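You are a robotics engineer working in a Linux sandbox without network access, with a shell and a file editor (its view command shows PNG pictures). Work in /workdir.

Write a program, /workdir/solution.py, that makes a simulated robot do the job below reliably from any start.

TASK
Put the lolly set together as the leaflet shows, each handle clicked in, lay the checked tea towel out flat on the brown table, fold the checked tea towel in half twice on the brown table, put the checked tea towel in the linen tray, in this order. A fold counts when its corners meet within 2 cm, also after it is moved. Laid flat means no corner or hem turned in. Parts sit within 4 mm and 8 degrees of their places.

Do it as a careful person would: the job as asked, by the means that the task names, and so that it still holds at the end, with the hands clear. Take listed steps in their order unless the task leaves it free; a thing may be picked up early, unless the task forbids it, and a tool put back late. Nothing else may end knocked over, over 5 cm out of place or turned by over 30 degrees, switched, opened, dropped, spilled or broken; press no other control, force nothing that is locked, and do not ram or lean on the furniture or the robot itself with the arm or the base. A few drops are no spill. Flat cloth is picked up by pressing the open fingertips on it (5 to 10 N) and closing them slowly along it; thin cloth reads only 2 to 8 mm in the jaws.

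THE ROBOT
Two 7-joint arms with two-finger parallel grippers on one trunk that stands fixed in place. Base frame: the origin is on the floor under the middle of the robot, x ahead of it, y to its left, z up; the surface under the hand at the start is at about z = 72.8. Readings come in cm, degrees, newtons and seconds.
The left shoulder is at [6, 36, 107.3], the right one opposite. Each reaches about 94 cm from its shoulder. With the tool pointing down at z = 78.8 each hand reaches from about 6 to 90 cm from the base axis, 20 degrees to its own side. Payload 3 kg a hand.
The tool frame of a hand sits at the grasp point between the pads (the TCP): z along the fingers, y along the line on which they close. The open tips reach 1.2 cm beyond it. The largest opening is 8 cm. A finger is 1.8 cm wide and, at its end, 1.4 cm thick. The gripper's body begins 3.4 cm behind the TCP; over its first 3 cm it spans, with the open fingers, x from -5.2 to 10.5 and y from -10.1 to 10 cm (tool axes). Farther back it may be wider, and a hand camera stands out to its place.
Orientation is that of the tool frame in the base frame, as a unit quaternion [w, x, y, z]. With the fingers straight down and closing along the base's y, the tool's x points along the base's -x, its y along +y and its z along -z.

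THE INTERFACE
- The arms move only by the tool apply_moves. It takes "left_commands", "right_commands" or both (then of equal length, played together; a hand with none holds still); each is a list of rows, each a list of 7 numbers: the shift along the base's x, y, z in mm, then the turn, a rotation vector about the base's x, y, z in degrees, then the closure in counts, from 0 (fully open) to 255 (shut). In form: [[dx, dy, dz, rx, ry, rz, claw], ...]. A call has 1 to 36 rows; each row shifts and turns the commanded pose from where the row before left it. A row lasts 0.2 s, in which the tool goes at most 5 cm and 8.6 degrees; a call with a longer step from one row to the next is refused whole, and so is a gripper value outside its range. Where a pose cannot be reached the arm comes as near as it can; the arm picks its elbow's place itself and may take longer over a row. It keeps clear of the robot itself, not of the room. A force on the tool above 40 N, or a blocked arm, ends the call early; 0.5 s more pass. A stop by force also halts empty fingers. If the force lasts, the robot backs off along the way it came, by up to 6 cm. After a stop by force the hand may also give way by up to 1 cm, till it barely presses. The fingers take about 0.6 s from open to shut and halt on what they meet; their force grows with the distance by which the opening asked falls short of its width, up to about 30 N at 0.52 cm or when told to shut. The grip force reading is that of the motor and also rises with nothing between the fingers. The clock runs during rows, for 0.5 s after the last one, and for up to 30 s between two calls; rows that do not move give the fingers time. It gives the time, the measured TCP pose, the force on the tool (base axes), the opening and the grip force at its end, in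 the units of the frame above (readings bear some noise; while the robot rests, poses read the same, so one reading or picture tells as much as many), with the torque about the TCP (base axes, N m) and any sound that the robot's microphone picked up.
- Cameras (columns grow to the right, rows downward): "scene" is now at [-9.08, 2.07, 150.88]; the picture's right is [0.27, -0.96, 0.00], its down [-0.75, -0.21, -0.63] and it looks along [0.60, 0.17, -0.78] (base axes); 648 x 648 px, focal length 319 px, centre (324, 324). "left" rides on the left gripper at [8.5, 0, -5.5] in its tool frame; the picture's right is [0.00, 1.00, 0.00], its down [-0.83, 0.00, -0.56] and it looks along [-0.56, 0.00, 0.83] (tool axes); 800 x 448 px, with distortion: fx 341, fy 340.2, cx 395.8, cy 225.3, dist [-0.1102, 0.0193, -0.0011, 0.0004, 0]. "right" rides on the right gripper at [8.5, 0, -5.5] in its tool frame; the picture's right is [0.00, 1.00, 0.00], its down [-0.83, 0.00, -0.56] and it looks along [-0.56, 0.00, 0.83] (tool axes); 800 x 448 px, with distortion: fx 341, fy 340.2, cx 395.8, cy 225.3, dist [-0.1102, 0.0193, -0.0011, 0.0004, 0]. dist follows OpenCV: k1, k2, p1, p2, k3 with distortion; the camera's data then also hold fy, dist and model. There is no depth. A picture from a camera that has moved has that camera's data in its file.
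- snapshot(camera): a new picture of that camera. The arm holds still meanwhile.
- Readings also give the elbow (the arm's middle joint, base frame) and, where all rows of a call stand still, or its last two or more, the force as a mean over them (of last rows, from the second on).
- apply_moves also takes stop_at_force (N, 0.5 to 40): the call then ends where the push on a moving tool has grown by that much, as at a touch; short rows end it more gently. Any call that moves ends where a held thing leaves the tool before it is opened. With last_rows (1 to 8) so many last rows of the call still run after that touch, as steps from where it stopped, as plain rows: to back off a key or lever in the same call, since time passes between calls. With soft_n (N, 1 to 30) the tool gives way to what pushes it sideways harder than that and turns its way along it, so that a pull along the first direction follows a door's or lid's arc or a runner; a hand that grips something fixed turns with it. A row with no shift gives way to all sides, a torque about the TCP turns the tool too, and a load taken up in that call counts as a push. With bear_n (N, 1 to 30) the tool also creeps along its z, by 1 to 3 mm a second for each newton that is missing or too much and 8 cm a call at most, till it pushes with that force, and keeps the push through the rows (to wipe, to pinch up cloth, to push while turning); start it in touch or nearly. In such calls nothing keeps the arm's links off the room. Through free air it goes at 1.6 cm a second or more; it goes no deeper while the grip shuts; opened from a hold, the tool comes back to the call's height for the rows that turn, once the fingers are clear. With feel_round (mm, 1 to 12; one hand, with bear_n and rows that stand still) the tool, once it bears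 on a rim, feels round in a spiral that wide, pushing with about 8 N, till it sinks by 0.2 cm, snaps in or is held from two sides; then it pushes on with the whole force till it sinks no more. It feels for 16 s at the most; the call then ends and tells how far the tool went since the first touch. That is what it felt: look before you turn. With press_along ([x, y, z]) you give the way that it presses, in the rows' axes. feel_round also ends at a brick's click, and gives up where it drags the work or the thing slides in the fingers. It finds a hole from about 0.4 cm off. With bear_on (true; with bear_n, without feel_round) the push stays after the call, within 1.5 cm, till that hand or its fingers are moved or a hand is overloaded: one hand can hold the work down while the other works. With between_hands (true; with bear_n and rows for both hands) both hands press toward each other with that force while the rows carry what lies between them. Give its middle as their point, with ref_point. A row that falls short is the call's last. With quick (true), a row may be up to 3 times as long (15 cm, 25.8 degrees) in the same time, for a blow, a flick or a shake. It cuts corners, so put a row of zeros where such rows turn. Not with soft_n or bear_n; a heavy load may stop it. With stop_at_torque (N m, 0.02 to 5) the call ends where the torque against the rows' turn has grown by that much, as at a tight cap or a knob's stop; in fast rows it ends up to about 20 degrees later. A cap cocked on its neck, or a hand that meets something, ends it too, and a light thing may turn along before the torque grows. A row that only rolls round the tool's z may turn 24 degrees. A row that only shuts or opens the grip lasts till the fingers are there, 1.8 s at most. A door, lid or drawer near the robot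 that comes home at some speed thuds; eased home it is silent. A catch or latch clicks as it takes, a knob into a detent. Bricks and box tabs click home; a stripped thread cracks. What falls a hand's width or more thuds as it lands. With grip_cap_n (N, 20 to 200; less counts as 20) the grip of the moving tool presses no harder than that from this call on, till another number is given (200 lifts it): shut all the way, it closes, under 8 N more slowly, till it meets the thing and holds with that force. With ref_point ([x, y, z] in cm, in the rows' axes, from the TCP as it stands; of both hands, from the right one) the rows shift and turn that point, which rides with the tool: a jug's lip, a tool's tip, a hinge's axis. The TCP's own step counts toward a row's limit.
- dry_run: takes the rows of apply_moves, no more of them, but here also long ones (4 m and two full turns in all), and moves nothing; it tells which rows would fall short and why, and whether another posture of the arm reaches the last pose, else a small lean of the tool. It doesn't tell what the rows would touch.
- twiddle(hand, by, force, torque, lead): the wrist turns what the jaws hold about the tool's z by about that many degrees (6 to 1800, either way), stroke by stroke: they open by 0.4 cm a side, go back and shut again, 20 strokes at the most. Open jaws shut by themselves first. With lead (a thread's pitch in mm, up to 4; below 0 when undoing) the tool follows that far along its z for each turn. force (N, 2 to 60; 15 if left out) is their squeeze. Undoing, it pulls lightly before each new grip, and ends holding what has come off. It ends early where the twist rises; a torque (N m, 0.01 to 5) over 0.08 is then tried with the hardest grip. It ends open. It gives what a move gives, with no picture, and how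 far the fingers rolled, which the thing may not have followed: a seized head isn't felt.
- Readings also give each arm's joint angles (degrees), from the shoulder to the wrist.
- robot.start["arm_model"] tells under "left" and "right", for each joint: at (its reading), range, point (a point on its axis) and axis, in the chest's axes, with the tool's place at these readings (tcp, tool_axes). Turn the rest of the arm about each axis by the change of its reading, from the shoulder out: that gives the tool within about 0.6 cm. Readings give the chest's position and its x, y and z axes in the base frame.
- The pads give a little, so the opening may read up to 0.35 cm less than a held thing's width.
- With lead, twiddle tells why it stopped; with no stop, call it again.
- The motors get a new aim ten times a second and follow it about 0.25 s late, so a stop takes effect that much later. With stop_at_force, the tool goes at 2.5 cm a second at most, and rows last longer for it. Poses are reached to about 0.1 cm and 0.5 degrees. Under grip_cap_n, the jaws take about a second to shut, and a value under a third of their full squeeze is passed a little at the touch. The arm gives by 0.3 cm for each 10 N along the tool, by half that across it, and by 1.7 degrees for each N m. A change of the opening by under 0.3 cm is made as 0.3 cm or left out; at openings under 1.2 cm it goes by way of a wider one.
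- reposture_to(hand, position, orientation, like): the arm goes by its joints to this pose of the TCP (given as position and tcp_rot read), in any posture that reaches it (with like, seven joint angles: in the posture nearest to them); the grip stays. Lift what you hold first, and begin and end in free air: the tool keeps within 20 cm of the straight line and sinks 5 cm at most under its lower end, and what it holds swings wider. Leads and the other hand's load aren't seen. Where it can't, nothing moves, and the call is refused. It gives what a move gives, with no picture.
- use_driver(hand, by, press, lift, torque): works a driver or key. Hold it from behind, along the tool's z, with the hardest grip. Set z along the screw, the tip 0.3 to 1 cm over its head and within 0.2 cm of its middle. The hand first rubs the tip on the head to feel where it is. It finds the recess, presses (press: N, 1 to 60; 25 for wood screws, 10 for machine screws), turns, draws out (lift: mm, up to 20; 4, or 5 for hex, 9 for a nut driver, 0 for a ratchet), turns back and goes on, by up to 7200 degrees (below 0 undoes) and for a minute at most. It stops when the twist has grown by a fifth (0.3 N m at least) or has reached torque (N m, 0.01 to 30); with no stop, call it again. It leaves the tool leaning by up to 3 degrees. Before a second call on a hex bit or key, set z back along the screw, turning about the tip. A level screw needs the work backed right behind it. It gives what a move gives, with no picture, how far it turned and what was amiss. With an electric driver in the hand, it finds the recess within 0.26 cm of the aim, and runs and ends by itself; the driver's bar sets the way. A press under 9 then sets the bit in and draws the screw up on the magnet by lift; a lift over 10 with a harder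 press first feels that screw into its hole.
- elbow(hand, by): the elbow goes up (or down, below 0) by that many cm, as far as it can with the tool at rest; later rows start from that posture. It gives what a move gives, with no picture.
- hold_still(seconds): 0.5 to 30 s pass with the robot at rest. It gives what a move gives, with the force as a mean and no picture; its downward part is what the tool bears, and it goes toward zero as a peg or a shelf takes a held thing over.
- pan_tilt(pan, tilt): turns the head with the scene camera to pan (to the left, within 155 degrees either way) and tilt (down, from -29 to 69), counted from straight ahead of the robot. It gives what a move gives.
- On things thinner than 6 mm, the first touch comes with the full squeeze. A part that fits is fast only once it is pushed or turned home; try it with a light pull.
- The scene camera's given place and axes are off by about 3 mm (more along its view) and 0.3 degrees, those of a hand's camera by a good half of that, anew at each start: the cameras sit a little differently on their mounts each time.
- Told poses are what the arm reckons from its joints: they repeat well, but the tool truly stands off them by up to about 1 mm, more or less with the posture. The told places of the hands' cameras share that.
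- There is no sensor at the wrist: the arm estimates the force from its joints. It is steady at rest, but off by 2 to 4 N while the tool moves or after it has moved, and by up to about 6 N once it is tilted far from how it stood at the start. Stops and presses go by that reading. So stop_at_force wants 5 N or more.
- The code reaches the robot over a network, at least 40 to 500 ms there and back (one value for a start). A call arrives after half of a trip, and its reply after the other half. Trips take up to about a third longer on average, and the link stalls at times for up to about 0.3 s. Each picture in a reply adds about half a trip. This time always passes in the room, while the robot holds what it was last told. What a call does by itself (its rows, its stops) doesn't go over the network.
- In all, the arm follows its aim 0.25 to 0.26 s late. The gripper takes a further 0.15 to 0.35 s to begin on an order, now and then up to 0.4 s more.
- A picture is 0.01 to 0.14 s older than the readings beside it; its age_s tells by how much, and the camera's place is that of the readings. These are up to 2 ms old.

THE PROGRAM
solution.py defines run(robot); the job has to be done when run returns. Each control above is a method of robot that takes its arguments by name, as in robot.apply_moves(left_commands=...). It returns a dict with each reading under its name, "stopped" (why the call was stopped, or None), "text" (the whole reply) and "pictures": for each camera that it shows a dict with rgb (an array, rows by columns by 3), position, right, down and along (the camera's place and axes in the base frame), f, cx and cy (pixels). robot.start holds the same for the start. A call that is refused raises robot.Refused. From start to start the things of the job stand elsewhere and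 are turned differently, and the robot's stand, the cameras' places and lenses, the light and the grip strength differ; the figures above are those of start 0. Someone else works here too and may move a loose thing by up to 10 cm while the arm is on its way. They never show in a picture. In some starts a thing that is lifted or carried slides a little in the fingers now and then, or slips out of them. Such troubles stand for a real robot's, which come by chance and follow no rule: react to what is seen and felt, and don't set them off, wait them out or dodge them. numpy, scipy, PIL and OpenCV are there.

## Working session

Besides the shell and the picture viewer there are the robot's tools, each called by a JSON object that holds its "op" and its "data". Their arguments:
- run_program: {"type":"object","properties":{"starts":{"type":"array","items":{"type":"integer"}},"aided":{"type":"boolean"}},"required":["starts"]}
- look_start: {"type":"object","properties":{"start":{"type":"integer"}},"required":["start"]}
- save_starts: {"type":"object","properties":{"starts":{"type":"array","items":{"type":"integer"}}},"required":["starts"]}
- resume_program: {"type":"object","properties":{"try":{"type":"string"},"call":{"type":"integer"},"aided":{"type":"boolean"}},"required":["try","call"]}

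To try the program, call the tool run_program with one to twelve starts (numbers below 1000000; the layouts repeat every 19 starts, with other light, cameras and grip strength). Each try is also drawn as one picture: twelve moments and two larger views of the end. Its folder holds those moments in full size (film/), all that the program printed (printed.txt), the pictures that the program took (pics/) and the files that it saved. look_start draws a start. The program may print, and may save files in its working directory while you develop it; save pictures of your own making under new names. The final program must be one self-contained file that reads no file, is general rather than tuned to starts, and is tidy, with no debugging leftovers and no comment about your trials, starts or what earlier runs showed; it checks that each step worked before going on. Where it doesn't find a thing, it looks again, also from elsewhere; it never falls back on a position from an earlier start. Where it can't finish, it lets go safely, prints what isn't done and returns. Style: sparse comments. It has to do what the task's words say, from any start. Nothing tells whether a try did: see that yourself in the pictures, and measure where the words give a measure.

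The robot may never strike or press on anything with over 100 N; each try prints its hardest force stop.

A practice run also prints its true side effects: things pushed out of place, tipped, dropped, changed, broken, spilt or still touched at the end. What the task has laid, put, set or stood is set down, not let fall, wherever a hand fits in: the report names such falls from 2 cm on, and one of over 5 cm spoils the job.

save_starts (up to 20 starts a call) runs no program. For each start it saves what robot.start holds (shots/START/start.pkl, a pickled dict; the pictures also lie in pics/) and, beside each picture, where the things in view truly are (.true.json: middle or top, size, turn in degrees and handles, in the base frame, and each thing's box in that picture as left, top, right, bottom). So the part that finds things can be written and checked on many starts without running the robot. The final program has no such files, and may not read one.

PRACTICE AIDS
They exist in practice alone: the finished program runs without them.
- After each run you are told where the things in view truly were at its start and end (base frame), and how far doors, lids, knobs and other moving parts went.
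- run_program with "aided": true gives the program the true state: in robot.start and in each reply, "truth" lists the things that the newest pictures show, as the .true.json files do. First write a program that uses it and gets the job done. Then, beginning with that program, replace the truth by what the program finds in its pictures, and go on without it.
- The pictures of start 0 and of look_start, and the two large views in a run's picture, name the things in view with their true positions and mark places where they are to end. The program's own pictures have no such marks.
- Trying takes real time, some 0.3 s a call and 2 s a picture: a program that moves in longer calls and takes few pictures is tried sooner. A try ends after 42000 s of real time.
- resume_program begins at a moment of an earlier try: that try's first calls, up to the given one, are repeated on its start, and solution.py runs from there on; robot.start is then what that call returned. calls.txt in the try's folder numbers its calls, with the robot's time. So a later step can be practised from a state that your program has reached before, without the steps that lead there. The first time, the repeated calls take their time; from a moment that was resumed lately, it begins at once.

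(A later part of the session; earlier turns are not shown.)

```bash
cd /workdir; cat src/10_vision.py src/12_models.py src/14_fit.py
```

```text
# ---------------------------------------------------------------- colours

def ramp(value, off, on):
    return np.clip((value - off) / (on - off), 0, 1)


def tints(rgb):
    """Log ratios red/green and green/blue, and the brightness."""
    rgb = rgb.astype(np.float32)
    ln = np.log(rgb + 6)
    return ln[..., 0] - ln[..., 1], ln[..., 1] - ln[..., 2], rgb.max(-1)


def brownness(a, b):
    return ramp(a, 0.08, 0.14) * ramp(b - a, 0.1, 0.04) * ramp(a + b, 1.0, 0.85) * ramp(a - b, 0.2, 0.14)


def backdrop(rgb):
    """The table's colour all over the picture, with its sheen and the cast of the light."""
    small = cv2.resize(rgb, None, fx=0.125, fy=0.125, interpolation=cv2.INTER_AREA).astype(np.float32)
    brown, log = brownness(*tints(small)[:2])[..., None], np.log(small + 6)
    level = ((log * brown).sum((0, 1)) + 30 * (log.mean() + [0.3, 0, -0.26])) / (brown.sum() + 30)
    for reach in (12, 5, 4):
        weight = brown * np.exp(-((log - level).mean(-1, keepdims=True) / 0.4) ** 2)
        level = ((cv2.GaussianBlur(log * weight, (0, 0), reach) + 0.03 * level)
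                 / (cv2.GaussianBlur(weight, (0, 0), reach)[..., None] + 0.03))
    return cv2.resize(np.exp(level).astype(np.float32) - 6, rgb.shape[1::-1])


def colour_map(picture, colour):
    """How much each pixel looks like one of the colours of the job, from 0 to 1."""
    if colour not in picture.cache:
        a, b, light = tints(cv2.GaussianBlur(picture.rgb, (0, 0), 0.6))
        a0, b0, light0 = tints(backdrop(picture.rgb))
        da, db, lighter = a - a0, b - b0, np.log((light + 6) / (light0 + 6))
        grey = ramp((a + b) / (a0 + b0), 0.62, 0.36) * ramp(light, 25, 45)
        deep = ramp(da + db + 0.4 * np.maximum(lighter, 0), 0.28, 0.5) * ramp(da, 0.02, 0.1) * ramp(light, 30, 55)
        washed_out = ramp(lighter, 0.19, 0.29) * ramp(da - 0.35 * db, -0.075, -0.04) * ramp(light, 150, 180)
        picture.cache.update(
            orange=np.maximum(deep, washed_out) * ramp(db - da, -0.08, -0.01),
            blue=ramp(a + b, -0.2, -0.45) * ramp(b, 0.0, -0.12),
            green=ramp(a, 0.05, -0.2) * ramp(b + 0.5 * a, 0.2, 0.4),
            pale=grey * ramp(a + b, -0.6, -0.35) * ramp(b - a, 0.3, 0.18),
            check=ramp(b - a, 0.12, 0.2) * ramp(a, -0.04, -0.09) * ramp(b + a, 0.25, 0.15) * ramp(b, -0.06, -0.01),
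            cloth=grey * ramp(b, -0.2, -0.12) * ramp(b, 0.5, 0.4),
            wood=ramp(db - da, 0.07, 0.13) * ramp(da, 0.12, 0.05) * ramp(db, -0.06, -0.01) * ramp(da, -0.35, -0.25),
            brown=brownness(a, b),
            black=ramp(light, 80, 50))
    return picture.cache[colour]


# ---------------------------------------------------------------- shapes

class Hull:
    """A convex solid."""

    def __init__(self, corners):
        self.corners = np.asarray(corners, float)
        hull = ConvexHull(self.corners)
        self.planes, face = np.unique(hull.equations.round(6), axis=0, return_inverse=True)
        face = face.ravel()
        edges = [(*np.delete(hull.simplices[i], k), face[i], face[j])
                 for i, near in enumerate(hull.neighbors) for k, j in enumerate(near) if face[i] < face[j]]
        self.edges, self.faces = np.hsplit(np.array(edges), 2)

    def distance(self, points):
        """Signed distance, which near edges errs on the short side."""
        return (points @ self.planes[:, :3].T + self.planes[:, 3]).max(-1)

    def entry(self, eye, points, grow):
        """Where the line from the eye (0) through each point (1) enters the solid; inf if it misses."""
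        height = self.planes[:, :3] @ eye + self.planes[:, 3] - grow
        rate = (points - eye) @ self.planes[:, :3].T
        cut = -height / np.where(np.abs(rate) < 1e-9, 1e-9, rate)
        near, far = np.where(rate < 0, cut, -np.inf).max(1), np.where(rate >= 0, cut, np.inf).min(1)
        return np.where((near < far) & (far > 0), near, np.inf)

    def outline(self, eye, spacing):
        """Points on the silhouette and the outward direction at each."""
        facing = self.planes[:, :3] @ eye + self.planes[:, 3] > 0
        a, b = self.corners[self.edges[facing[self.faces[:, 0]] != facing[self.faces[:, 1]]].T]
        outward = unit(np.cross(b - a, a - eye))
        outward *= np.sign(((a - self.corners.mean(0)) * outward).sum(1, keepdims=True))
        counts = np.maximum(1, np.round(norm(np.cross(b - a, unit(a - eye))) / spacing)).astype(int)
        edge = np.repeat(np.arange(len(a)), counts)
        share = (np.arange(len(edge)) - (np.cumsum(counts) - counts)[edge] + 0.5) / counts[edge]
        return a[edge] + share[:, None] * (b - a)[edge], outward[edge]


def box(low, high):
    return Hull(list(itertools.product(*zip(low, high))))


def taper(*levels):
    """Solid through rectangles given as (z, width in x, width in y)."""
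    return Hull([(i * wx / 2, j * wy / 2, z) for z, wx, wy in levels for i in (-1, 1) for j in (-1, 1)])


def turned(*levels):
    """Solid through circles given as (z, diameter)."""
    return Hull([heading(a) * d / 2 + z * Z for z, d in levels for a in np.arange(0, 360, 18)])


class Shape:
    def __init__(self, name, colour, hulls, rests=(), grain=0.6):
        self.name, self.colour, self.hulls = name, colour, hulls
        self.corners = np.vstack([h.corners for h in hulls])
        self.middle = (self.corners.min(0) + self.corners.max(0)) / 2
        self.radius = norm(self.corners - self.middle).max()
        self.rests = [self.resting(R) for R in rests or [np.eye(3)]]
        skin = []
        for hull in hulls:
            for a, b, c in hull.corners[ConvexHull(hull.corners).simplices]:
                n = int(1.5 * max(norm(b - a), norm(c - a), norm(c - b)) / grain) + 1
                skin += [a + (i * (b - a) + j * (c - a)) / n for i in range(n + 1) for j in range(n + 1 - i)]
        skin = np.vstack([self.corners, skin])
        skin = skin[self.distance(skin) > -0.01]
        self.skin = skin[np.unique(np.round(skin / grain), axis=0, return_index=True)[1]]

    def resting(self, R):
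        return frame(-at_height(R @ self.middle, (self.corners @ R.T)[:, 2].min()), R)

    def distance(self, points):
        return np.min([h.distance(points) for h in self.hulls], 0)


class Thing:
    def __init__(self, shape, pose, leaning=False):
        self.shape, self.pose, self.leaning = shape, pose, leaning

    @property
    def middle(self):
        return apply(self.pose, self.shape.middle)

    @property
    def skin(self):
        return apply(self.pose, self.shape.skin)

    @property
    def lowest(self):
        return float(apply(self.pose, self.shape.corners)[:, 2].min())

    def distance(self, points):
        return self.shape.distance(apply(inverse(self.pose), points))

    def entry(self, eye, points, grow):
        back = inverse(self.pose)
        return np.min([h.entry(apply(back, eye), apply(back, points), grow) for h in self.shape.hulls], 0)

    def outline(self, picture, spacing=4.0):
        eye = apply(inverse(self.pose), picture.eye)
        pixel = norm(eye - self.shape.middle) / picture.focal[0]
        found = [h.outline(eye, spacing * pixel) for h in self.shape.hulls]
        points, outward = (np.vstack(part) for part in zip(*found))
        free = np.all([np.isinf(h.entry(eye, points + k * pixel * outward, 0.0))
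                       for h in self.shape.hulls for k in (0.5, 2.5)], 0)
        return points[free], outward[free]

    def draw(self, picture, canvas, value=1):
        for hull in self.shape.hulls:
            a, b = apply(self.pose, hull.corners)[hull.edges.T]
            points = np.linspace(a, b, 5).reshape(-1, 3)
            points = points[picture.depth(points) > 1.0]
            if len(points) > 2:
                rim = cv2.convexHull(np.round(16 * picture.project(points)).astype(np.int32))
                cv2.fillConvexPoly(canvas, rim, value, shift=4)
        return canvas


def rounded(wx, wy, cut, *heights):
    return Hull([(i * (wx / 2 - a), j * (wy / 2 - cut + a), z)
                 for i in (-1, 1) for j in (-1, 1) for a in (0, cut) for z in heights])


# The parts have z up as they sit in the finished set, and x across their thin side.
MOULD = Shape("mould", "pale",
              [taper((0, 1.4, 3.1), (1.6, 2.0, 4.0), (6.4, 2.0, 4.0)), taper((6.4, 2.7, 4.7), (7.2, 2.7, 4.7))],
              [rot(Y, 180), rot(Y, 86), rot(X, 86), np.eye(3)])
HANDLE = Shape("handle", "orange",
               [taper((0, 0.28, 0.5), (0.4, 0.28, 1.0), (4.4, 0.28, 1.0)),
                taper((4.38, 1.15, 3.1), (4.68, 1.45, 3.4), (5.1, 1.45, 3.4)),
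                taper((5.1, 2.66, 4.64), (5.38, 2.66, 4.64)), rounded(0.86, 2.18, 0.18, 5.38, 8.5)],
               [rot(Y, 106), rot(Y, 77), rot(X, 111), rot(X, 68)])
FUNNEL = Shape("funnel", "green",
               [turned((0, 0.78), (0.4, 1.1), (2.5, 1.1)), turned((2.45, 1.65), (4.42, 4.32), (5.4, 4.32))],
               [rot(Y, 180), rot(Y, 69), rot(Y, 90)])
STAND = Shape("stand", "blue", [box((-8.2, -3.6, 0), (8.2, 3.6, 4.2)), box((-1.4, 3.6, 0), (1.4, 6.8, 4.2))], grain=0.9)
BLOCK = Shape("block", "wood", [taper((0, 16.4, 5.2), (3.0, 16.4, 5.2))], grain=0.9)
TRAY = Shape("tray", "wood", [rounded(31.0, 23.0, 1.0, 0, 3.5)], grain=1.5)
LEAFLET = Shape("leaflet", "pale", [taper((0, 19.3, 42.0), (26.5, 0.3, 42.0))], grain=2.0)
TABLE = Shape("table", "brown", [box((0, -64, -3), (70, 64, 0))], grain=30.0)
LONG, SHORT = 50.0, 35.0
DIAGONAL = float(np.hypot(LONG, SHORT))
SHEET = Shape("towel", "cloth", [taper((0, SHORT, LONG), (2, SHORT, LONG))], grain=2.0)
TABLE_HEIGHT = 72.8
TRAY_FLOOR = 0.6
JAW_ROOM = 0.7

SEATS = ([(MOULD, frame((x, 0, 0.8))) for x in (-5.6, 0, 5.6)]
         + [(HANDLE, frame((x, 0, 2.95))) for x in (-5.6, 0, 5.6)]
         + [(FUNNEL, frame((0, 5.4, 1.65)))])
DEPTHS = {MOULD: 3.4, HANDLE: 5.05, FUNNEL: 2.55}

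PAD = Shape("pad", "black", [Hull([(s * x, y, z) for s in (-1, 1) for y in (0.0, 1.02)
                                   for x, z in ((0.8, -0.56), (0.8, 0.95), (0.7, 1.14), (0.52, 1.22))])])
FINGER = Shape("finger", "pale",
               [box((-0.88, 0, -0.58), (0.88, 1.42, TIP)),
                Hull([(s * x, y, z) for s in (-1, 1) for x, y, z in (
                    (0.9, 0.9, -0.5), (0.9, 1.6, -0.5), (1.05, 2.65, -2.5), (1.05, 1.5, -4.0), (1.05, 2.65, -4.0))])])
GRIPPER = Shape("gripper", "pale",
                [taper((-3.4, 3.9, 20.0), (-5.0, 4.2, 20.5), (-10.0, 4.8, 20.2)),
                 box((-5.2, -1.8, -7.6), (-2.0, 1.8, -4.5)),
                 Hull([(x, y, z) for y in (-1.1, 1.1) for x, z in ((7.6, -6.1), (9.35, -4.9), (10.6, -6.7), (8.8, -7.9))]),
                 Hull([(x, y, z + dz) for y in (-0.5, 0.5) for dz in (-0.6, 0.6) for x, z in ((2, -8.8), (8.5, -6.7))]),
                 rounded(9.2, 9.2, 2.7, -10.0, -28.0)], grain=1.0)
BALL = Shape("ball", "pale", [turned(*((ARM_RADIUS * np.sin(a), 2.1 * ARM_RADIUS * np.cos(a)) for a in (-1.2, -0.4, 0.4, 1.2)))],
             grain=9.0)


def fingers(tool, opening, shape=FINGER):
    return [Thing(shape, tool @ frame(R=rot(Z, turn)) @ frame(opening / 2 * Y)) for turn in (0, 180)]


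def hand_parts(tool, opening):
    return fingers(tool, opening) + [Thing(GRIPPER, tool)]


def clearance(parts, points, enough=3.0):
    """Distance between solids and a cloud of points, up to `enough`."""
    for part in parts:
        local = apply(inverse(part.pose), points)
        for hull in part.shape.hulls:
            reach = max(enough, 0.0)
            near = ((local > hull.corners.min(0) - reach) & (local < hull.corners.max(0) + reach)).all(1)
            if near.any():
                enough = min(enough, float(hull.distance(local[near]).min()))
    return enough


def skin_of(things):
    return np.vstack([t.skin for t in things])


# ---------------------------------------------------------------- fitting shapes to pictures

def match_outline(thing, picture, reach, others=(), faint=False):
    """Pairs points of the thing's silhouette with the colour edges found within `reach` pixels."""
    local, outward = thing.outline(picture)
    points = apply(thing.pose, local)
    pixels = picture.project(points)
    keep = picture.inside(pixels, 4) & (picture.depth(points) > 2)
    for other in others:
        if other is not thing and keep.any():
            behind_too = other.shape.colour == thing.shape.colour
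            keep[keep] = other.entry(picture.eye, points[keep], 0.15) > (1e3 if behind_too else 1.0)
    if not keep.any():
        return np.zeros((0, 3)), np.zeros((0, 2)), np.zeros((0, 2)), 0
    local, pixels = local[keep], pixels[keep]
    normals = unit(picture.project(apply(thing.pose, local + 0.02 * outward[keep])) - pixels)
    steps = np.arange(-reach - 4, reach + 4.1, 0.5)
    lines = pixels[:, None] + steps[:, None] * normals[:, None]
    profile = sample(picture.rgb, lines).astype(np.float32)
    alike = ndimage.uniform_filter1d(sample(colour_map(picture, thing.shape.colour), lines), 3, axis=1)
    drop = alike[:, 5:-11] - alike[:, 11:-5]
    if faint:
        shade = ndimage.uniform_filter1d(np.log(profile + 10), 3, axis=1)
        drop = np.maximum(drop, alike[:, 5:-11] * np.tanh(norm(shade[:, 5:-11] - shade[:, 11:-5]) / 0.22) * 0.9)
    best = (drop * (1 - 0.35 * np.abs(steps[8:-8]) / reach)).argmax(1)
    rows = np.arange(len(best))
    window = profile[rows[:, None], best[:, None] + np.arange(2, 15)]
    change = window[:, :2].mean(1) - window[:, -2:].mean(1)
    slope = np.maximum(((window[:, :-1] - window[:, 1:]) * change[:, None]).sum(-1), 0)
    slope = np.maximum(slope - 0.3 * slope.max(1, keepdims=True), 0) + 1e-6
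    offset = steps[best + 8] + slope @ np.arange(-2.75, 3, 0.5) / slope.sum(1)
    good = drop[rows, best] > 0.4
    return local[good], (pixels + offset[:, None] * normals)[good], normals[good], len(good)


def fit(thing, views, spread, axes=None, reaches=(10, 6, 4, 3), faint=False):
    """Moves the thing until its silhouette lies on the edges in the views.

    A view is a picture with the things that may hide this one. `spread` is the expected error of
    the pose, as shifts and turns in the frame `axes`; a zero holds that freedom fixed. Returns the
    share of the silhouette that lies on an edge.
    """
    axes = frame(thing.middle) if axes is None else axes
    first = inverse(axes) @ thing.pose
    basis = np.diag(np.asarray(spread, float))[np.nonzero(spread)]
    state, errors, total = np.zeros(len(basis)), np.zeros(0), 0

    def residuals(v, matches):
        pose = axes @ twist(v @ basis) @ first
        return np.concatenate([((picture.project(apply(pose, local)) - pixels) * normals).sum(1)
                               for (picture, _), (local, pixels, normals, _) in zip(views, matches)])

    for reach in reaches:
        matches = [match_outline(thing, picture, reach, others, faint) for picture, others in views]
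        total = sum(m[3] for m in matches)
        if sum(len(m[0]) for m in matches) < 8:
            return 0.0
        state, errors = robust_solve(lambda v: residuals(v, matches), state, reach / 4, 60)
        thing.pose = axes @ twist(state @ basis) @ first
    return float(ramp(np.abs(errors), 3.0, 1.0).sum() / total)


def robust_solve(residuals, state, scale, trust):
    """Gauss-Newton with outliers weighed down and a unit prior on the state."""
    unit_steps = np.eye(len(state))
    for widen in (3, 2, 1, 1, 1):
        errors = residuals(state)
        J = np.column_stack([(residuals(state + 1e-3 * e) - errors) * 1e3 for e in unit_steps])
        weight = min(4, trust / len(errors)) / (1 + (errors / (scale * widen)) ** 2)
        state = state - np.linalg.solve(J.T @ (weight[:, None] * J) + unit_steps, J.T @ (weight * errors) + state)
    return state, residuals(state)


def calibrate_mount(pictures):
    """How a hand camera truly sits, from where it sees the pads of its own fingers."""
    spread = np.array([0.15, 0.15, 0.25, 0.05, 0.05, 0.2])
    state = np.zeros(6)

    def residuals(v, matches):
        for picture in pictures:
            picture.pose = picture.told @ twist(v * spread)
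        return np.concatenate([((picture.project(apply(pad.pose, local)) - pixels) * normals).sum(1)
                               for picture, pad, (local, pixels, normals, _) in matches])

    for reach in (14, 8, 4, 3):
        matches = [(p, pad, match_outline(pad, p, reach)) for p in pictures for pad in fingers(p.tool, p.opening, PAD)]
        state, errors = robust_solve(lambda v: residuals(v, matches), state, reach / 4, 2000)
    return twist(state * spread), float((np.abs(errors) < 1.5).sum() / sum(m[2][3] for m in matches))
```

```bash
cd /workdir; cat src/16_world.py src/30_cloth.py src/32_towel.py src/90_run.py
```

```text
# ---------------------------------------------------------------- finding things

class Plan:
    """A level grid, on which pictures are laid out as if seen from above."""

    def __init__(self, origin, xs, ys, cell):
        self.origin, self.cell, self.corner = origin, cell, np.array([xs[0], ys[0]], float)
        columns, rows = np.meshgrid(np.arange(round((xs[1] - xs[0]) / cell)), np.arange(round((ys[1] - ys[0]) / cell)))
        self.points = self.place(np.stack([columns, rows], -1))

    def place(self, cells):
        flat = np.asarray(cells, float) * self.cell + self.corner
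        return apply(self.origin, np.concatenate([flat, np.zeros_like(flat[..., :1])], -1))

    def cells(self, points):
        return (apply(inverse(self.origin), points)[..., :2] - self.corner) / self.cell

    def lay(self, picture, image, height=0.0):
        return sample(image, picture.project(self.points + height * Z))


def disc(radius):
    size = 2 * max(int(round(radius)), 0) + 1
    return cv2.getStructuringElement(cv2.MORPH_ELLIPSE, (size, size))


def morph(mask, operation, radius):
    return cv2.morphologyEx(mask.astype(np.uint8), operation, disc(radius)) > 0


def largest(mask, weights=None):
    labels, count = ndimage.label(mask)
    if not count:
        return mask
    return labels == 1 + np.argmax(ndimage.sum_labels(mask if weights is None else weights, labels, 1 + np.arange(count)))


def cells_of(mask):
    return np.argwhere(mask)[:, ::-1].astype(np.float32)


def rectangle(points):
    """Middle, direction of the long side, length and width of the least rectangle round the points."""
    middle, (a, b), turn = cv2.minAreaRect(np.ascontiguousarray(points[:, :2], np.float32))
    return at_height(middle, points[:, 2].mean()), wrap(turn if a >= b else turn + 90, 180), max(a, b), min(a, b)


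def find_table(picture, z):
    """The rectangle of the table's size that has its colour inside and the clearest edges."""
    a, b, light = tints(picture.rgb)
    looks = np.dstack([4 * a, 4 * b, np.log(light + 6)])
    ahead = Plan(frame(z * Z), (45, 85), (-40, 40), 1.0)
    brown = ahead.lay(picture, looks)[ahead.lay(picture, colour_map(picture, "brown")) > 0.5]
    if not len(brown):
        return None
    off = (cv2.blur(looks, (3, 3)) - np.median(brown, 0)) * np.float32([1, 1, 0.5])
    looks = np.dstack([looks, ramp(norm(off) + np.abs(off[..., 0] - off[..., 1]), 0.9, 0.4)])
    found = []
    for turn in np.arange(-24, 24.1, 0.75):
        plan = Plan(frame(z * Z, rot(Z, turn)), (5, 140), (-110, 110), 0.5)
        laid = plan.lay(picture, looks)
        score = 2 * cv2.blur(laid[..., 3], (140, 256))
        for axis, length, half in ((1, 256, 70), (0, 140, 128)):
            smooth = cv2.blur(laid, (1, 25) if axis else (25, 1))
            step = np.tanh(norm((np.roll(smooth, 2, axis) - np.roll(smooth, -2, axis))[..., :3]) / 0.6)
            for side in (-1, 1):
                edge = ndimage.uniform_filter1d(step * np.roll(smooth[..., 3], 3 * side, axis), length, 1 - axis)
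                score += np.roll(edge, -side * half, axis)
        score = score[134:-134, 76:-76]
        row, column = np.unravel_index(score.argmax(), score.shape)
        found.append((score.max(), turn, plan.place([column + 7.5, row + 134])))
    score, turn, front = max(found, key=lambda f: f[0])
    return Thing(TABLE, frame(front, rot(Z, turn))) if score > 1.6 else None


def find_tray(picture, table):
    plan = Plan(table.pose, (0, 70), (-68, 68), 0.5)
    wood = cv2.GaussianBlur(plan.lay(picture, colour_map(picture, "wood"), 2.5), (0, 0), 1.5) > 0.35
    wood = largest(morph(ndimage.binary_fill_holes(wood), cv2.MORPH_OPEN, 3), wood)
    if wood.sum() < 1600:
        return None
    middle, turn, _, _ = rectangle(plan.place(cells_of(wood)))
    tray = Thing(TRAY, frame(middle, rot(Z, turn)))
    return tray if fit(tray, [(picture, hiders(picture))], (2, 2, 0, 0, 0, 5)) > 0.4 else None


def find_leaflet(picture, table):
    plan = Plan(table.pose, (25, 66), (-64, 64), 0.5)
    covered = (plan.lay(picture, colour_map(picture, "pale")) > 0.5) & ~(plan.lay(picture, towel_map(picture)) > 0.5)
    sheet = largest(morph(morph(covered, cv2.MORPH_CLOSE, 1), cv2.MORPH_OPEN, 1))
    lines = np.flatnonzero(sheet.any(1))
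    if len(lines) < 40:
        return None
    foot = plan.place(np.column_stack([sheet[lines].argmax(1), lines]))
    on_line = max((np.abs((foot - a) @ np.cross(unit(b - a), Z)) < 0.6 for a, b in zip(foot, foot[25:])), key=np.sum)
    first, last = foot[on_line][[0, -1]]
    along = unit(last - first)
    leaflet = Thing(LEAFLET, aim(last - 21 * along + 9.65 * np.cross(along, Z), Z, np.cross(along, Z)))
    fit(leaflet, [(picture, ())], (1, 1, 0, 0, 0, 2), reaches=(5, 3))
    return leaflet


def find_heap(picture, table):
    """Points that fill the crumpled towel."""
    plan = Plan(table.pose, (0, 70), (-50, 64), 1.5)
    footprint = plan.lay(picture, towel_map(picture)) > 0.5
    return np.vstack([plan.points[footprint & (plan.lay(picture, towel_map(picture), z) > 0.5)] + z * Z for z in (0.5, 2, 3.5)])


def coverage(thing, pictures, others):
    """Share of the thing's unhidden outside that shows its colour."""
    inner = thing.middle + 0.85 * (thing.skin - thing.middle)
    seen = [np.zeros(1)]
    for picture in pictures:
        shown = picture.inside(picture.project(inner))
        for other in hiders(picture, others):
            shown &= other.entry(picture.eye, inner, 0.1) > 1
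        if shown.any():
            seen.append(sample(colour_map(picture, thing.shape.colour), picture.project(inner[shown])))
    return float(np.concatenate(seen).mean())


def hiders(picture, things=()):
    return list(things) + ([] if picture.tool is None else fingers(picture.tool, picture.opening))


def shadow(picture, things, grow=2):
    canvas = np.zeros((picture.height, picture.width), np.uint8)
    for thing in things:
        thing.draw(picture, canvas)
    return morph(canvas, cv2.MORPH_DILATE, grow)


def towel_map(picture):
    """Pixels of the checked cloth, told from other pale things by its green stripes."""
    if "towel" not in picture.cache:
        per_cm = picture.focal[0] / max(1.3 * (picture.eye[2] - TABLE_HEIGHT), 10.0)
        stripes = morph(colour_map(picture, "check") > 0.5, cv2.MORPH_OPEN, 0.2 * per_cm)
        woven = largest(morph(stripes, cv2.MORPH_CLOSE, 2.2 * per_cm))
        woven &= woven.sum() > 25 * per_cm ** 2
        near = ndimage.distance_transform_edt(~woven) < 3.2 * per_cm if woven.any() else woven
        picture.cache["towel"] = (largest(near & (colour_map(picture, "cloth") > 0.5)) | woven).astype(np.float32)
    return picture.cache["towel"]


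def evidence(picture, colour, known):
    """Per pixel: above 0 where it speaks for a thing of that colour, below 0 where against it."""
    alike = colour_map(picture, colour)
    covering = np.max([colour_map(picture, c) for c in ("orange", "blue", "green", "pale", "wood")], 0)
    votes = alike - 0.3 * (1 - alike) - 1.5 * (1 - covering)
    votes[towel_map(picture) > 0.5] = -0.6
    taken = shadow(picture, [t for t in known if t.shape.colour == colour or t.shape is LEAFLET], 1)
    votes[taken] = np.minimum(votes[taken], 0.0)
    votes[shadow(picture, hiders(picture))] = 0.0
    return votes


def find(shape, pictures, table, known):
    """The best match for one more thing of this shape on the table, or None."""
    maps = [evidence(p, shape.colour, known) for p in pictures]
    probe = shape.skin[::1 + len(shape.skin) // 50]
    probe = shape.middle + 0.9 * (probe - shape.middle)
    views = [(p, hiders(p, known)) for p in pictures]
    ground = Plan(table.pose, (0, 62), (-64, 64), 0.6).points.reshape(-1, 3)

    def votes(points):
        seen = np.array([sample(m, p.project(points)) for p, m in zip(pictures, maps)])
        return seen.sum(0) / np.maximum((seen != 0).sum(0), 2)

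    def likely(heights):
        points = np.vstack([(ground + z * Z)[votes(ground + z * Z) > 0.25] for z in heights])
        for other in known:
            points = points[other.distance(points) > 0.3]
        return points

    def search(spots, rests, spread):
        guesses, best = [], (0.0, None)
        for rest in rests if len(spots) else ():
            poses = [frame(R=rot(Z, yaw)) @ rest for yaw in range(0, 360, 12)]
            scores = np.array([votes(spots[:, None] + apply(pose, probe)).mean(1) for pose in poses])
            for _ in range(3):
                turn, spot = np.unravel_index(scores.argmax(), scores.shape)
                guesses.append((scores[turn, spot], shifted(poses[turn], spots[spot])))
                scores[:, norm(spots - spots[spot]) < 3] = -9
        guesses.sort(key=lambda guess: -guess[0])
        for score, pose in guesses[:10]:
            if score > max(guesses[0][0] - 0.35, -0.2):
                thing = Thing(shape, pose, spread[3] > 0)
                share = fit(thing, views, spread, reaches=(9, 6, 4, 3))
                filled = votes(apply(thing.pose, probe)).mean()
                if min(share / 0.4, filled / 0.25) > (0.5 if shape is STAND else 1) and share + filled > best[0]:
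                    best = share + filled, thing
                    thing.score = round(share, 2), round(float(filled), 2)  #D
        return best

    spots = np.unique(likely((0.8, 1.6, 2.6)) * (1 - Z), axis=0) + ground[0] * Z
    score, thing = search(spots[::1 + len(spots) // 900], shape.rests, (0.8, 0.8, 0.1, 0, 0, 10))
    if score < 1.45 and shape in DEPTHS:
        spots = likely(np.arange(1.2, 10, 0.8))
        tilts = [rot(Y, tilt) @ rot(Z, spin) for tilt in range(15, 180, 25) for spin in range(0, 1 if shape is FUNNEL else 180, 30)]
        rival, leaner = search(spots[::1 + len(spots) // 250], [frame(-R @ shape.middle, R) for R in tilts], (0.8,) * 3 + (12,) * 3)
        if rival > max(score + 0.15, 1.25) and leaner.lowest > ground[0, 2] - 0.5:
            return leaner
    return thing


# ---------------------------------------------------------------- seeing the towel

class Corner:
    def __init__(self, tip, inward, angle):
        self.tip, self.inward, self.angle = tip, inward, angle


class Outline:
    """The towel's rim as a picture shows it on the table, anticlockwise in even steps."""

    STEP = 0.25

    def __init__(self, room, picture, height=0.2):
        self.plan = plan = Plan(room.table.pose, (-1, 66), (-62, 62), 0.2)
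        points = plan.points + height * Z
        pixels = picture.project(points)
        seen = picture.inside(pixels, 2) & (picture.depth(points) > 0)
        seen &= sample(room.hidden(picture).astype(np.uint8), pixels, cv2.INTER_NEAREST) == 0
        stripes = sample(colour_map(picture, "check"), pixels)
        cloth = morph(seen & (np.maximum(sample(colour_map(picture, "cloth"), pixels), stripes) > 0.5), cv2.MORPH_OPEN, 1)
        self.mask = ndimage.binary_fill_holes(largest(cloth, stripes + 0.01))
        self.area = float(self.mask.sum() * plan.cell ** 2)
        if self.area < 15 or stripes[self.mask].mean() < 0.02:
            raise Failure("the towel is not to be seen")
        self.middle = plan.points[self.mask].mean(0)
        rim = cv2.findContours(self.mask.astype(np.uint8), cv2.RETR_EXTERNAL, cv2.CHAIN_APPROX_NONE)[0][0][::-1, 0]
        rim = ndimage.gaussian_filter1d(rim.astype(float), 1.0, axis=0, mode="wrap")
        way = np.concatenate([[0], np.cumsum(norm(np.diff(rim, axis=0)))]) * plan.cell
        rim = np.column_stack([np.interp(np.arange(0, way[-1], self.STEP), way, c) for c in rim.T])
        self.points = plan.place(rim)
        self.sure = sample(ndimage.binary_erosion(seen, iterations=3).astype(np.uint8), rim, cv2.INTER_NEAREST) > 0

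    def covers(self, points):
        return sample(self.mask.astype(np.uint8), self.plan.cells(points), cv2.INTER_NEAREST) > 0

    def corners(self, blunt=130):
        """The tips of the rim, with the way into the cloth and the angle between the edges."""
        reach = int(5 / self.STEP)
        ahead, behind = (unit(sum(np.roll(self.points, -side * k, 0) - self.points for k in range(2, reach, 2)))
                         for side in (1, -1))
        angles = np.degrees(np.arctan2(np.cross(ahead, behind)[:, 2], (ahead * behind).sum(1))) % 360
        tips = (angles == ndimage.minimum_filter1d(angles, reach, mode="wrap")) & (angles < blunt)
        tips &= ndimage.minimum_filter1d(self.sure, reach + 1, mode="wrap")
        return [Corner(self.points[k], rot(Z, angles[k] / 2) @ ahead[k], angles[k]) for k in np.flatnonzero(tips)]

    def corner_like(self, tip, inward, within):
        """The corner that best matches the expected one."""
        near = [c for c in self.corners(150) if norm(c.tip - tip) < within and angle_between(c.inward, inward) < 75]
        if not near:
            raise Failure("a corner of the towel is not where it should be")
        return min(near, key=lambda c: (c.tip - tip) @ inward + 0.5 * norm(c.tip - tip) + max(c.angle - 95, 0) / 15)

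    def span(self, corner, depth):
        """Middle and width of the cloth across a corner, as far in as fingers at that depth reach."""
        across, steps = np.cross(Z, corner.inward), np.arange(-4, 4.01, 0.2)
        lines = corner.tip + np.linspace(0, depth + 0.9, 8)[:, None, None] * corner.inward + steps[:, None] * across
        covered = np.append(steps[self.covers(lines).any(0)], 0.0)
        return corner.tip + depth * corner.inward + across * (covered.min() + covered.max()) / 2, np.ptp(covered)


# ---------------------------------------------------------------- handling the towel

class Towel:
    """Moves of the hands on the towel, about a clear site on the table."""

    def __init__(self, room):
        self.room, self.rig = room, room.rig
        self.site = room.towel_site()[0]
        self.held = {}

    def at(self, ahead, left, height=0.0):
        return apply(self.site, [ahead, left, height])

    def way(self, ahead, left):
        return self.site[:3, :3] @ unit([ahead, left, 0])

    def overview(self):
        self.room.park()
        self.rig.turn_head(bearing(self.at(9, 0)), 50)
        return Outline(self.room, self.rig.look("scene"))

    def close_view(self, hand, target, yaw, distance=24):
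        pictures = self.room.look_at(hand, target, distance, [yaw], lean=-22)
        if not pictures:
            raise Failure(f"the {hand} camera cannot be brought over the towel")
        return Outline(self.room, pictures[0])

    def pinch_plan(self, hand, spot, ridge, width):
        """Cost, pose and joints for fingers that stand on the table on both sides of a spot."""
        room, rig, options = self.room, self.rig, []
        for turn, lean in itertools.product((0, 180), (0, 12, -12, 24, -24, 35, -35)):
            tool = backed(down(spot, bearing(ridge) + turn, lean), TIP)
            options.append((abs(lean) / 40, shifted(tool, (room.z - fingers(tool, width)[0].lowest) * Z)))
        joints, slack = rig.arms[hand].solve([tool for _, tool in options])
        slack = np.minimum(slack, rig.arms[hand].solve([shifted(tool, 6 * Z) for _, tool in options], joints)[1])
        points, best = room.obstacles(), (np.inf, None, None)
        for (cost, tool), q, spare in zip(options, joints, slack):
            cost += max(20 - spare, 0) / 20 + max(70 - rig.arms[hand].roll_room(q), 0) / 50 if spare > 4 else np.inf
            if cost < best[0]:
                free = min(clearance(hand_parts(tool, width), points), room.arm_room(hand, q, points),
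                           room.room_between({hand: q, OTHER[hand]: rig.joints(OTHER[hand])}) - 1)
                best = min(best, (cost + tightness(free, 1.5), tool, q), key=lambda plan: plan[0])
        return best

    def pinch(self, hand, spot, ridge, width):
        room, rig = self.room, self.rig
        _, tool, joints = self.pinch_plan(hand, spot, ridge, width)
        if tool is None:
            raise Failure(f"the {hand} hand cannot get at the towel")
        rig.asked[hand] = width
        room.travel({hand: shifted(tool, 5 * Z)}, {hand: joints})
        if not rig.move(hand, shifted(tool, 1.0 * Z), speed=0.5, settle=0, stop_at_force=7):
            rig.move(hand, shifted(tool, -0.6 * Z), speed=0.16, stop_at_force=6)
        touched = rig.place(hand)[2] - tool[2, 3]  #D
        rows = [rig.row(hand)] * 2
        for rig.asked[hand] in np.linspace(width, 0, int(width / 0.5) + 2):
            rows.append(rig.row(hand))
        if rig.send({hand: rows + rows[-1:] * 2}, bear_n=5, press_along=[0, 0, -1]):
            log("   SPIKE", rig.state["stopped"][:80], len(rows))  #D
            rig.grip(hand, 0.0)
        rig.move(hand, shifted(rig.pose(hand), 0.8 * Z))
        log("pinch", hand, spot, round(width, 1), "touch", round(touched, 2), "lean", round(angle_between(tool[:3, 2], -Z)), rig.opening(hand))  #D
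        self.held[hand] = 180.0 * (tool[:3, 0] @ ridge > 0)
        self.check_holds()

    def take_corner(self, hand, tip, inward, within=5.0):
        for depth in (1.6, 2.0, 2.6):
            _, tool, _ = self.pinch_plan(hand, tip + depth * inward, inward, 6.0)
            yaw = bearing(inward if tool is None else -tool[:3, 0])
            outline = self.close_view(hand, tip, yaw, 18 + within)
            corner = outline.corner_like(tip, inward, within)
            tell(self.rig, f"corner {corner.tip} {bearing(corner.inward):.0f} angle {corner.angle:.0f} expected {tip}")  #D
            spot, width = outline.span(corner, depth)
            try:
                return self.pinch(hand, spot, corner.inward, min(width + 1.2, OPEN))
            except Failure:
                tip, inward = corner.tip, corner.inward
                self.room.go({hand: self.room.raised(self.rig.pose(hand), 7)})
        raise Failure(f"the {hand} hand gets no hold of the towel")

    def check_holds(self):
        lost = [hand for hand in self.held if self.rig.opening(hand) < 0.06]
        for hand in lost:
            del self.held[hand]
        if lost:
            raise Failure(f"the towel is not in the {lost[0]} hand")

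    def carry(self, ways, speed=3.0, **options):
        """Takes the fingertips through their points, each given with the way that the pinched ridge is to point."""
        goals = {}
        for hand, way in ways.items():
            joints, goals[hand] = self.rig.joints(hand), []
            for point, ridge in way:
                pose, joints = self.room.ease(hand, down(point, bearing(ridge) + self.held[hand]), joints)
                goals[hand].append(pose)
        stopped = self.rig.move_both(goals, speed=speed, **options)
        self.check_holds()
        self.room.check(stopped, {hand: poses[-1] for hand, poses in goals.items()})

    def release(self, hands, width=6.0):
        self.rig.grip(hands, width, wait=3)
        for hand in list(hands):
            self.held.pop(hand, None)
        self.room.go({hand: backed(self.rig.pose(hand), 5) for hand in hands}, speed=1.5)


class Spreading(Towel):
    """Lets gravity find the corners, then lays the towel down by one long edge."""

    def unfold(self, outline):
        hand = self.take_any(outline)
        hand = self.take_lowest(hand)
        for _ in range(3):
            hand = self.take_lowest(hand)
            try:
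                corner = self.show_neighbour(hand)
            except Failure as trouble:
                log("no neighbour", trouble)  #D
                if hand not in self.held:
                    raise trouble
                continue
            self.release([OTHER[hand]])
            self.take_corner(OTHER[hand], corner.tip, corner.inward)
            return self.lay_down(-1)
        raise Failure("the towel does not come open")

    def take_any(self, outline):
        plans = [(self.pinch_plan(hand, c.tip + 2 * c.inward, c.inward, OPEN)[0] + c.angle / 60, hand, c)
                 for c in outline.corners(150) for hand in HANDS]
        _, hand, corner = min(plans, key=lambda plan: plan[0])
        self.take_corner(hand, corner.tip, corner.inward, 7.0)
        return hand

    def take_lowest(self, hand):
        """Hangs the towel from one hand, trails its lowest corner on the table and takes that with the other."""
        other, side = OTHER[hand], SIDE[hand]
        inward = self.way(0, -side)
        if other in self.held:
            self.carry({h: [(self.at(-3, 16 * SIDE[h], 30), self.way(0, -SIDE[h]))] for h in HANDS})
            self.release([other])
        self.room.park([other])
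        here = self.rig.place(hand)
        self.carry({hand: [(at_height(here, self.room.z + 34), inward), (self.at(-3, -10 * side, DIAGONAL + 3), inward)]})
        self.rig.rest(1.5)
        length = self.hanging_length(hand)
        tell(self.rig, f"hang {length:.1f} {self.rig.place(hand)}")  #D
        self.carry({hand: [(self.at(-3, side * left, length - drop), inward) for left, drop in ((-10, -3), (-1, 5), (18, 21))]},
                   speed=2.0)
        self.take_corner(other, self.at(-3, -8 * side), -inward, 14.0)
        return other

    def hanging_length(self, hand):
        picture, top = self.rig.look("scene"), self.rig.place(hand)
        try:
            rim = Outline(self.room, picture).points
        except Failure:
            return DIAGONAL / 2
        heights = picture.on_plane(picture.project(rim), top, unit(at_height(top - picture.eye, 0)))[:, 2]
        return float(np.clip(top[2] - TIP - heights.min(), DIAGONAL / 2, DIAGONAL - 1))

    def show_neighbour(self, hand):
        """Trails the two free corners on the table and returns the one a long edge away from this hand's."""
        def both(*stops):
            return {h: [(self.at(ahead, SIDE[h] * half, height), self.way(0, -SIDE[h])) for ahead, half, height in stops]
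                    for h in HANDS}

        self.carry(both((-6, 16, 22), (-15, 20, 37)))
        self.carry(both((-15, 26.5, 36)), stop_at_force=9)
        self.rig.rest(1.0)
        self.carry(both((-9, 26.5, 30), (13, 26.5, 9), (13, 23, 6)), speed=2.0)
        outline = Outline(self.room, self.rig.look("scene"))
        tell(self.rig, "flaps " + " ".join(f"{apply(inverse(self.site), c.tip)[:2]}{c.angle:.0f}" for c in outline.corners()))  #D
        corner = outline.corner_like(self.at(-13, -10 * SIDE[hand]), self.way(1, 0), 9.0)
        if abs(corner.angle - 90) > 25:
            raise Failure("the towel shows no clean corner")
        return corner

    def lay_down(self, toward):
        """Lays the towel, held by a long edge, down toward the far (1) or the near (-1) side of the site."""
        def both(*stops):
            return {h: [(self.at(toward * ahead, SIDE[h] * half, height), self.way(-toward, -SIDE[h]))
                        for ahead, half, height in stops] for h in HANDS}

        half = LONG / 2 - 1.8
        self.carry(both((0, half - 3, 24), (-20, half - 2, SHORT + 4)))
        self.carry(both((-21, half, SHORT + 2)), stop_at_force=9)
        self.rig.rest(1.5)
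        tell(self.rig, f"sheet {self.rig.force('left')} {self.rig.force('right')}", "scene")  #D
        self.carry(both((-15, half, SHORT - 3), (12, half, 5), (SHORT / 2 - 1.2, half, 0.6)), speed=1.6)
        self.release(HANDS)


def run(robot):
    robot = Spy(robot)  #D
    room = Room(Rig(robot))
    room.go({h: shifted(room.rig.pose(h), [-4, 0, 10]) for h in HANDS})
    room.park()
    room.calibrate_cameras()
    room.find_furniture()
    Assembly(room).run()
    room.park()
    dump(room, f'room{CALLS[0]}.pkl')  #D
```

```bash
cd /workdir/dev; cat build.sh ed.py fake.py m9.py ctx.py xt.py x5.py; tail -30 /tmp/f4.txt
```

```text
#!/bin/bash
# usage: build.sh [extra dev files]
cd /workdir && cat src/*.py "$@" > solution.py && python3 -c "import ast;ast.parse(open('solution.py').read())" && cat src/*.py > dev/lib.py && wc -l solution.py
def sub(f,a,b,n=1):
    f='/workdir/src/'+f
    import glob; f=glob.glob(f+'*')[0]
    s=open(f).read(); assert s.count(a)>=1,(f,a); assert n!=1 or s.count(a)==1,('many',f,a)
    open(f,'w').write(s.replace(a,b))
def between(f,a,b,new):
    import glob; f=glob.glob('/workdir/src/'+f+'*')[0]
    s=open(f).read(); i=s.index(a); j=s.index(b,i+1) if b else len(s)
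    open(f,'w').write(s[:i]+new+s[j:])
from tools import *
import lib
class FakeRobot:
    class Refused(Exception): pass
    def __init__(s,st):
        s.start=pickle.load(open(f'/workdir/shots/{st}/start.pkl','rb')); s.arms={h:Arm(s.start,h) for h in HANDS}
        s.q={h:np.array(s.start[h+'_joint angles']) for h in HANDS}; s.T={h:read_pose(s.start,h) for h in HANDS}; s.w={h:8 for h in HANDS}; s.t=0; s.floor={h:0 for h in HANDS}; s.rep=0
    def snapshot(s,camera): return s.start
    def reply(s):
        r=dict(stopped=None,text='',clock=s.t); lib.CALLS[1]=s.t
        for h in HANDS:
            x,y,z,w=Rotation.from_matrix(s.T[h][:3,:3]).as_quat()
            r.update({h+'_position':s.T[h][:3,3],h+'_tcp_rot':[w,x,y,z],h+'_gripper_width':max(s.w[h],s.floor[h]),h+'_wrist_force':[0,0,0],h+'_joint angles':s.q[h]})
        return r
    def apply_moves(s,**k):
        for h in HANDS:
            for r in k.get(h+'_commands',[]):
                n=len(k[h+'_commands'])
                s.T[h]=frame(s.T[h][:3,3]+np.array(r[:3])/10,cv2.Rodrigues(np.radians(r[3:6]))[0]@s.T[h][:3,:3]); s.w[h]=8*(1-r[6]/255)
                q,sl=s.arms[h].solve(s.T[h],s.q[h],rounds=4); s.q[h]=q[0]
        s.t+=.2*n+.8; return s.reply()
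    def reposture_to(s,hand,position,orientation,like):
        s.q[hand]=np.array(like); s.t+=3; s.rep+=1; return s.reply()
    def hold_still(s,seconds): return s.reply()
def fake_room(st):
    rig=Rig(FakeRobot(st)); room=load_room(f'01[45]_start{st}',rig); room.park(); return room
from fake import *
from multiprocessing import Pool
lib.fit=lambda *a,**k:1.0
oc=Assembly.close_on
def co(self,hand,part,grasp): self.rig.robot.floor[hand]=grasp.width; oc(self,hand,part,grasp)
Assembly.close_on=co
Assembly.watch=lambda self,hand,p:Thing(self.room.carried[hand][0],self.rig.pose(hand)@inverse(self.room.carried[hand][1]))
def pr(s,h,g,speed,force):
    if speed==0.12: g=shifted(g,1.0*Z)
    if speed==0.3: g=shifted(g,1.0*Z); s.put=True
    s.move(h,g,speed=speed); return False
Rig.probe=pr; Rig.put=False
Assembly.click=lambda s,g:s.rig.move('right',shifted(g,2.4*Z))
Room.find_furniture=lambda s:0
ol=Assembly.let_go
def lg(s,h,by):
    if s.rig.put: s.room.loose.append(s.watch(h,0)); s.rig.put=False
    ol(s,h,by); s.rig.robot.floor={h:0 for h in HANDS}
Assembly.let_go=lg
def one(st):
    lib.LOGFILE[0]=open(f'/tmp/f{st}.txt','w')
    room=fake_room(st); A=Assembly(room); t0=time.time(); out=''
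    for _ in range(4):
        try:
            for i in range(7):
                if i not in room.seated: A.fill(i)
        except Failure as e:
            out+=f' [{i}: {e}]'
            try: A.recover()
            except Failure as e: out+=f' RECOVER {e}'; break
    try: A.make_room()
    except Failure as e: out+=f' ROOM {e}'
    L=open(f'/tmp/f{st}.txt').read().split('\n')
    return f'{st} {len(room.seated)} {room.rig.robot.t:.0f}s rep {room.rig.robot.rep} cpu {time.time()-t0:.0f} costs '+' '.join(l.split('cost')[1].split()[0] for l in L if 'cost' in l)+out+'\n   meet '+' '.join('%.0f/%s'%(float(l.split(']')[1].split()[-1]),l.split('rim')[1].split()[0]) for l in L if 'meet' in l)+'\n   high '+' '.join('%.0f'%max(map(float,l.split()[-2:])) for l in L if 'high' in l)+' '+' '.join(l.split(']',1)[1] for l in L if 'room' in l or 'slide' in l)
with Pool(2) as P:
    for r in P.imap_unordered(one,[int(a) for a in sys.argv[1:]] or range(19)): print(r,flush=True)
# usage: ctx.py RUNGLOB START [which]  -> writes /tmp/ctx.py with restore(robot)
from tools import *
import base64
r,st=sys.argv[1],int(sys.argv[2]); which=int(sys.argv[3]) if len(sys.argv)>3 else -1
d=load_room(r,which=which).d
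if 'start' not in d:
    s=pickle.load(open(f'/workdir/shots/{st}/start.pkl','rb')); d['start']={k:v for k,v in s.items() if k not in('pictures','text','truth')}
def plain(x):
    if isinstance(x,np.ndarray): return ('nd',x.shape,np.round(x,6).ravel().tolist())
    if isinstance(x,dict): return {k:plain(v) for k,v in x.items()}
    if isinstance(x,(list,tuple)): return type(x)(plain(v) for v in x)
    if isinstance(x,np.generic): return x.item()
    return x
open('/tmp/ctx.py','w').write(f'''
CTX={plain(d)!r}
def restore(robot):
    def un(x):
        if isinstance(x,tuple) and len(x)==3 and x[0]=='nd': return np.array(x[2]).reshape(x[1])
        if isinstance(x,dict): return {{k:un(v) for k,v in x.items()}}
        if isinstance(x,(list,tuple)): return type(x)(un(v) for v in x)
        return x
    d=un(CTX); robot=Spy(robot)
    rig=Rig.__new__(Rig); rig.robot=robot; rig.arms={{h:Arm(d['start'],h) for h in HANDS}}
    rig.mounts,rig.mount_errors=d['mounts'],d['errors']; rig.rest()
    rig.asked={{h:0.0 if rig.state[h+'_finger_force']>10 else rig.opening(h) for h in HANDS}}
    SH={{s.name:s for s in (MOULD,HANDLE,FUNNEL,STAND,BLOCK,TRAY,LEAFLET,TABLE)}}
    room=Room(rig); t=lambda x:None if x is None else Thing(SH[x[0]],x[1])
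    for k in ("table","tray","leaflet","stand","block"): setattr(room,k,t(d[k]))
    room.loose=[t(x) for x in d['loose']]; room.seated={{k:t(x) for k,x in d['seated'].items()}}; room.heap=d['heap']
    return room
''')

def towel(rig,cam='scene'):
    p=rig.look(cam); t=[t for t in rig.robot.truth if t['name']=='checked tea towel']
    if t:
        c=np.array(t[0]['own_corners']); log('   towel',cam,c.tolist(),t[0]['lies_open'],t[0]['top_z'],norm(c-np.roll(c,-1,0)),{k:v for k,v in t[0].items() if k not in('name','centre','corners','top_z','own_corners','lies_open','box')}); return c
def show(rig,tag,hs=HANDS):
    for h in ([hs] if isinstance(hs,str) else hs): log(tag,h,rig.place(h),rig.force(h),rig.opening(h),rig.state[h+'_finger_force'])
    if extra(rig): log('     ',extra(rig))
def run(robot):
    import traceback
    room=restore(robot)
    try: experiment(room,room.rig)
    except Exception: log(traceback.format_exc()); print('EXC')
def touch(rig,h,p,yaw,lean=0):
    rig.move(h,down(p+2.4*Z,yaw,lean),speed=2)
    rig.move(h,down(p+0.7*Z,yaw,lean),speed=0.2,stop_at_force=6); show(rig,'touch',h)
def shut(rig,h,n=8,force=7):
    rows=[rig.row(h)]*3
    for ww in np.linspace(rig.asked[h],0,n):
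        rig.asked[h]=ww; rows.append(rig.row(h))
    rig.send({h:rows+rows[-1:]*2},bear_n=force); show(rig,'shut',h)
def truth(rig,cam):
    p=rig.look(cam); t=[t for t in rig.robot.truth if t['name']=='checked tea towel']
    return (np.array(t[0]['own_corners']),t[0]['lies_open']) if t else (None,0)
def shut2(rig,hs,drift,n=8,force=7,w1=0):
    rows={h:[rig.row(h)]*3 for h in hs}
    for h in hs:
        w=rig.asked[h]
        for ww in np.linspace(w,w1,n+1)[1:]:
            rig.asked[h]=ww; rows[h].append(rig.row(h,drift*(w-w1)/2/n))
        rows[h]+=[rig.row(h)]*2
    return rig.send(rows,bear_n=force,press_along=[0,0,-1])
def shut3(rig,hs,drift,n=8,w1=0,**kw):
    rows={h:[rig.row(h)]*3 for h in hs}
    for h in hs:
        w=rig.asked[h]
        for ww in np.linspace(w,w1,n+1)[1:]:
            rig.asked[h]=ww; rows[h].append(rig.row(h,drift*(w-w1)/2/n))
        rows[h]+=[rig.row(h)]*2
    return rig.send(rows,**kw)
def run(robot):
    import traceback
    robot = Spy(robot)
    room = Room(Rig(robot)); rig=room.rig
    try:
        room.go({h: shifted(room.rig.pose(h), [-4, 0, 10]) for h in HANDS})
        room.park()
        room.calibrate_cameras()
        room.find_furniture()
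        Assembly(room).survey()
        S=Spreading(room); log('site',S.site[:3,3],room.towel_site()[1])
        S.unfold(S.overview())
        o=S.overview(); tell(rig,f'laid {o.area/1750:.2f} {rectangle(o.points)[2:]}')
    except Exception: log(traceback.format_exc()); print('EXC')
[0 78s 59r]   meet right 0.5 [56.    0.    8.22] rim 21 [ 0.  -1.3  4.5] [0. 1. 0.]
[0 78s 59r]     high right 8.7 10.9
[0 90s 59r]   closed left 2.0 2.0 [0. 0. 0.]
[0 94s 60r]   meet left 0.29 [64.   -2.    5.71] rim 29 [0.  0.  7.2] [ 0.  0. -1.]
[0 94s 60r]     high left 8.3 10.2
[0 107s 60r]   closed right 2.7 2.7 [0. 0. 0.]
[0 110s 61r]     high right 7.6 10.2
[0 117s 61r]   drift right 11 [ 43.08   9.16 -43.98  -1.81  34.73   6.17 -22.92] 86
[0 117s 61r]   drift left 11 [ 28.47  -4.19 -21.5   -0.2  -21.73   0.8   17.91] 120
[0 117s 61r]   stand 1.0 [0. 0. 0.] 0.0
[0 118s 61r]   stand 1.0 [0. 0. 0.] 0.0
[0 122s 61r]   in [0.  0.  0.4] [0. 0. 0.] False
[0 123s 61r]   home [0. 0. 0.] [0. 0. 0.] 
[0 127s 62r] fill 2 cost 0.85
[0 127s 62r]   pick right [ 37.17 -31.9   75.92] [-0.   -0.08  1.71] [0.   0.26 0.97] 2.0
[0 129s 62r]   drift right 8 [ 66.89  -9.43 -70.87  -0.36 -20.9    1.25  15.52] 87
[0 129s 62r]   pick look 1.0 [0. 0. 0.]
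[0 133s 62r]   pick look 1.0 [0. 0. 0.]
[0 136s 62r]   closed right 2.0 2.0 [0. 0. 0.]
[0 138s 63r]   meet right 0.5 [ 54.   -26.     8.26] rim 24 [0.  1.3 4.5] [-0. -1.  0.]
[0 138s 63r]     high right 7.8 9.1
[0 145s 63r]   drift right 26 [ 119.05  -93.87 -122.29    5.44  -52.77  -33.81   30.96] 82
[0 152s 63r]   closed left 2.0 2.0 [0. 0. 0.]
[0 155s 64r]   meet left 0.29 [72.   -8.    5.35] rim 33 [0.  0.  7.2] [ 0.  0. -1.]
[0 155s 64r]     high left 8.0 10.9
[0 164s 64r]   drift right 22 [ 126.82  -96.82 -112.29   -0.    -75.64   -0.06   43.95] 92
[0 171s 64r]   closed right 2.7 2.7 [0. 0. 0.]
[0 174s 66r] travel ['right', 'left'] -inf []
[0 176s 68r] travel ['right', 'left'] -inf []
[0 176s 69r] room -0.99
```

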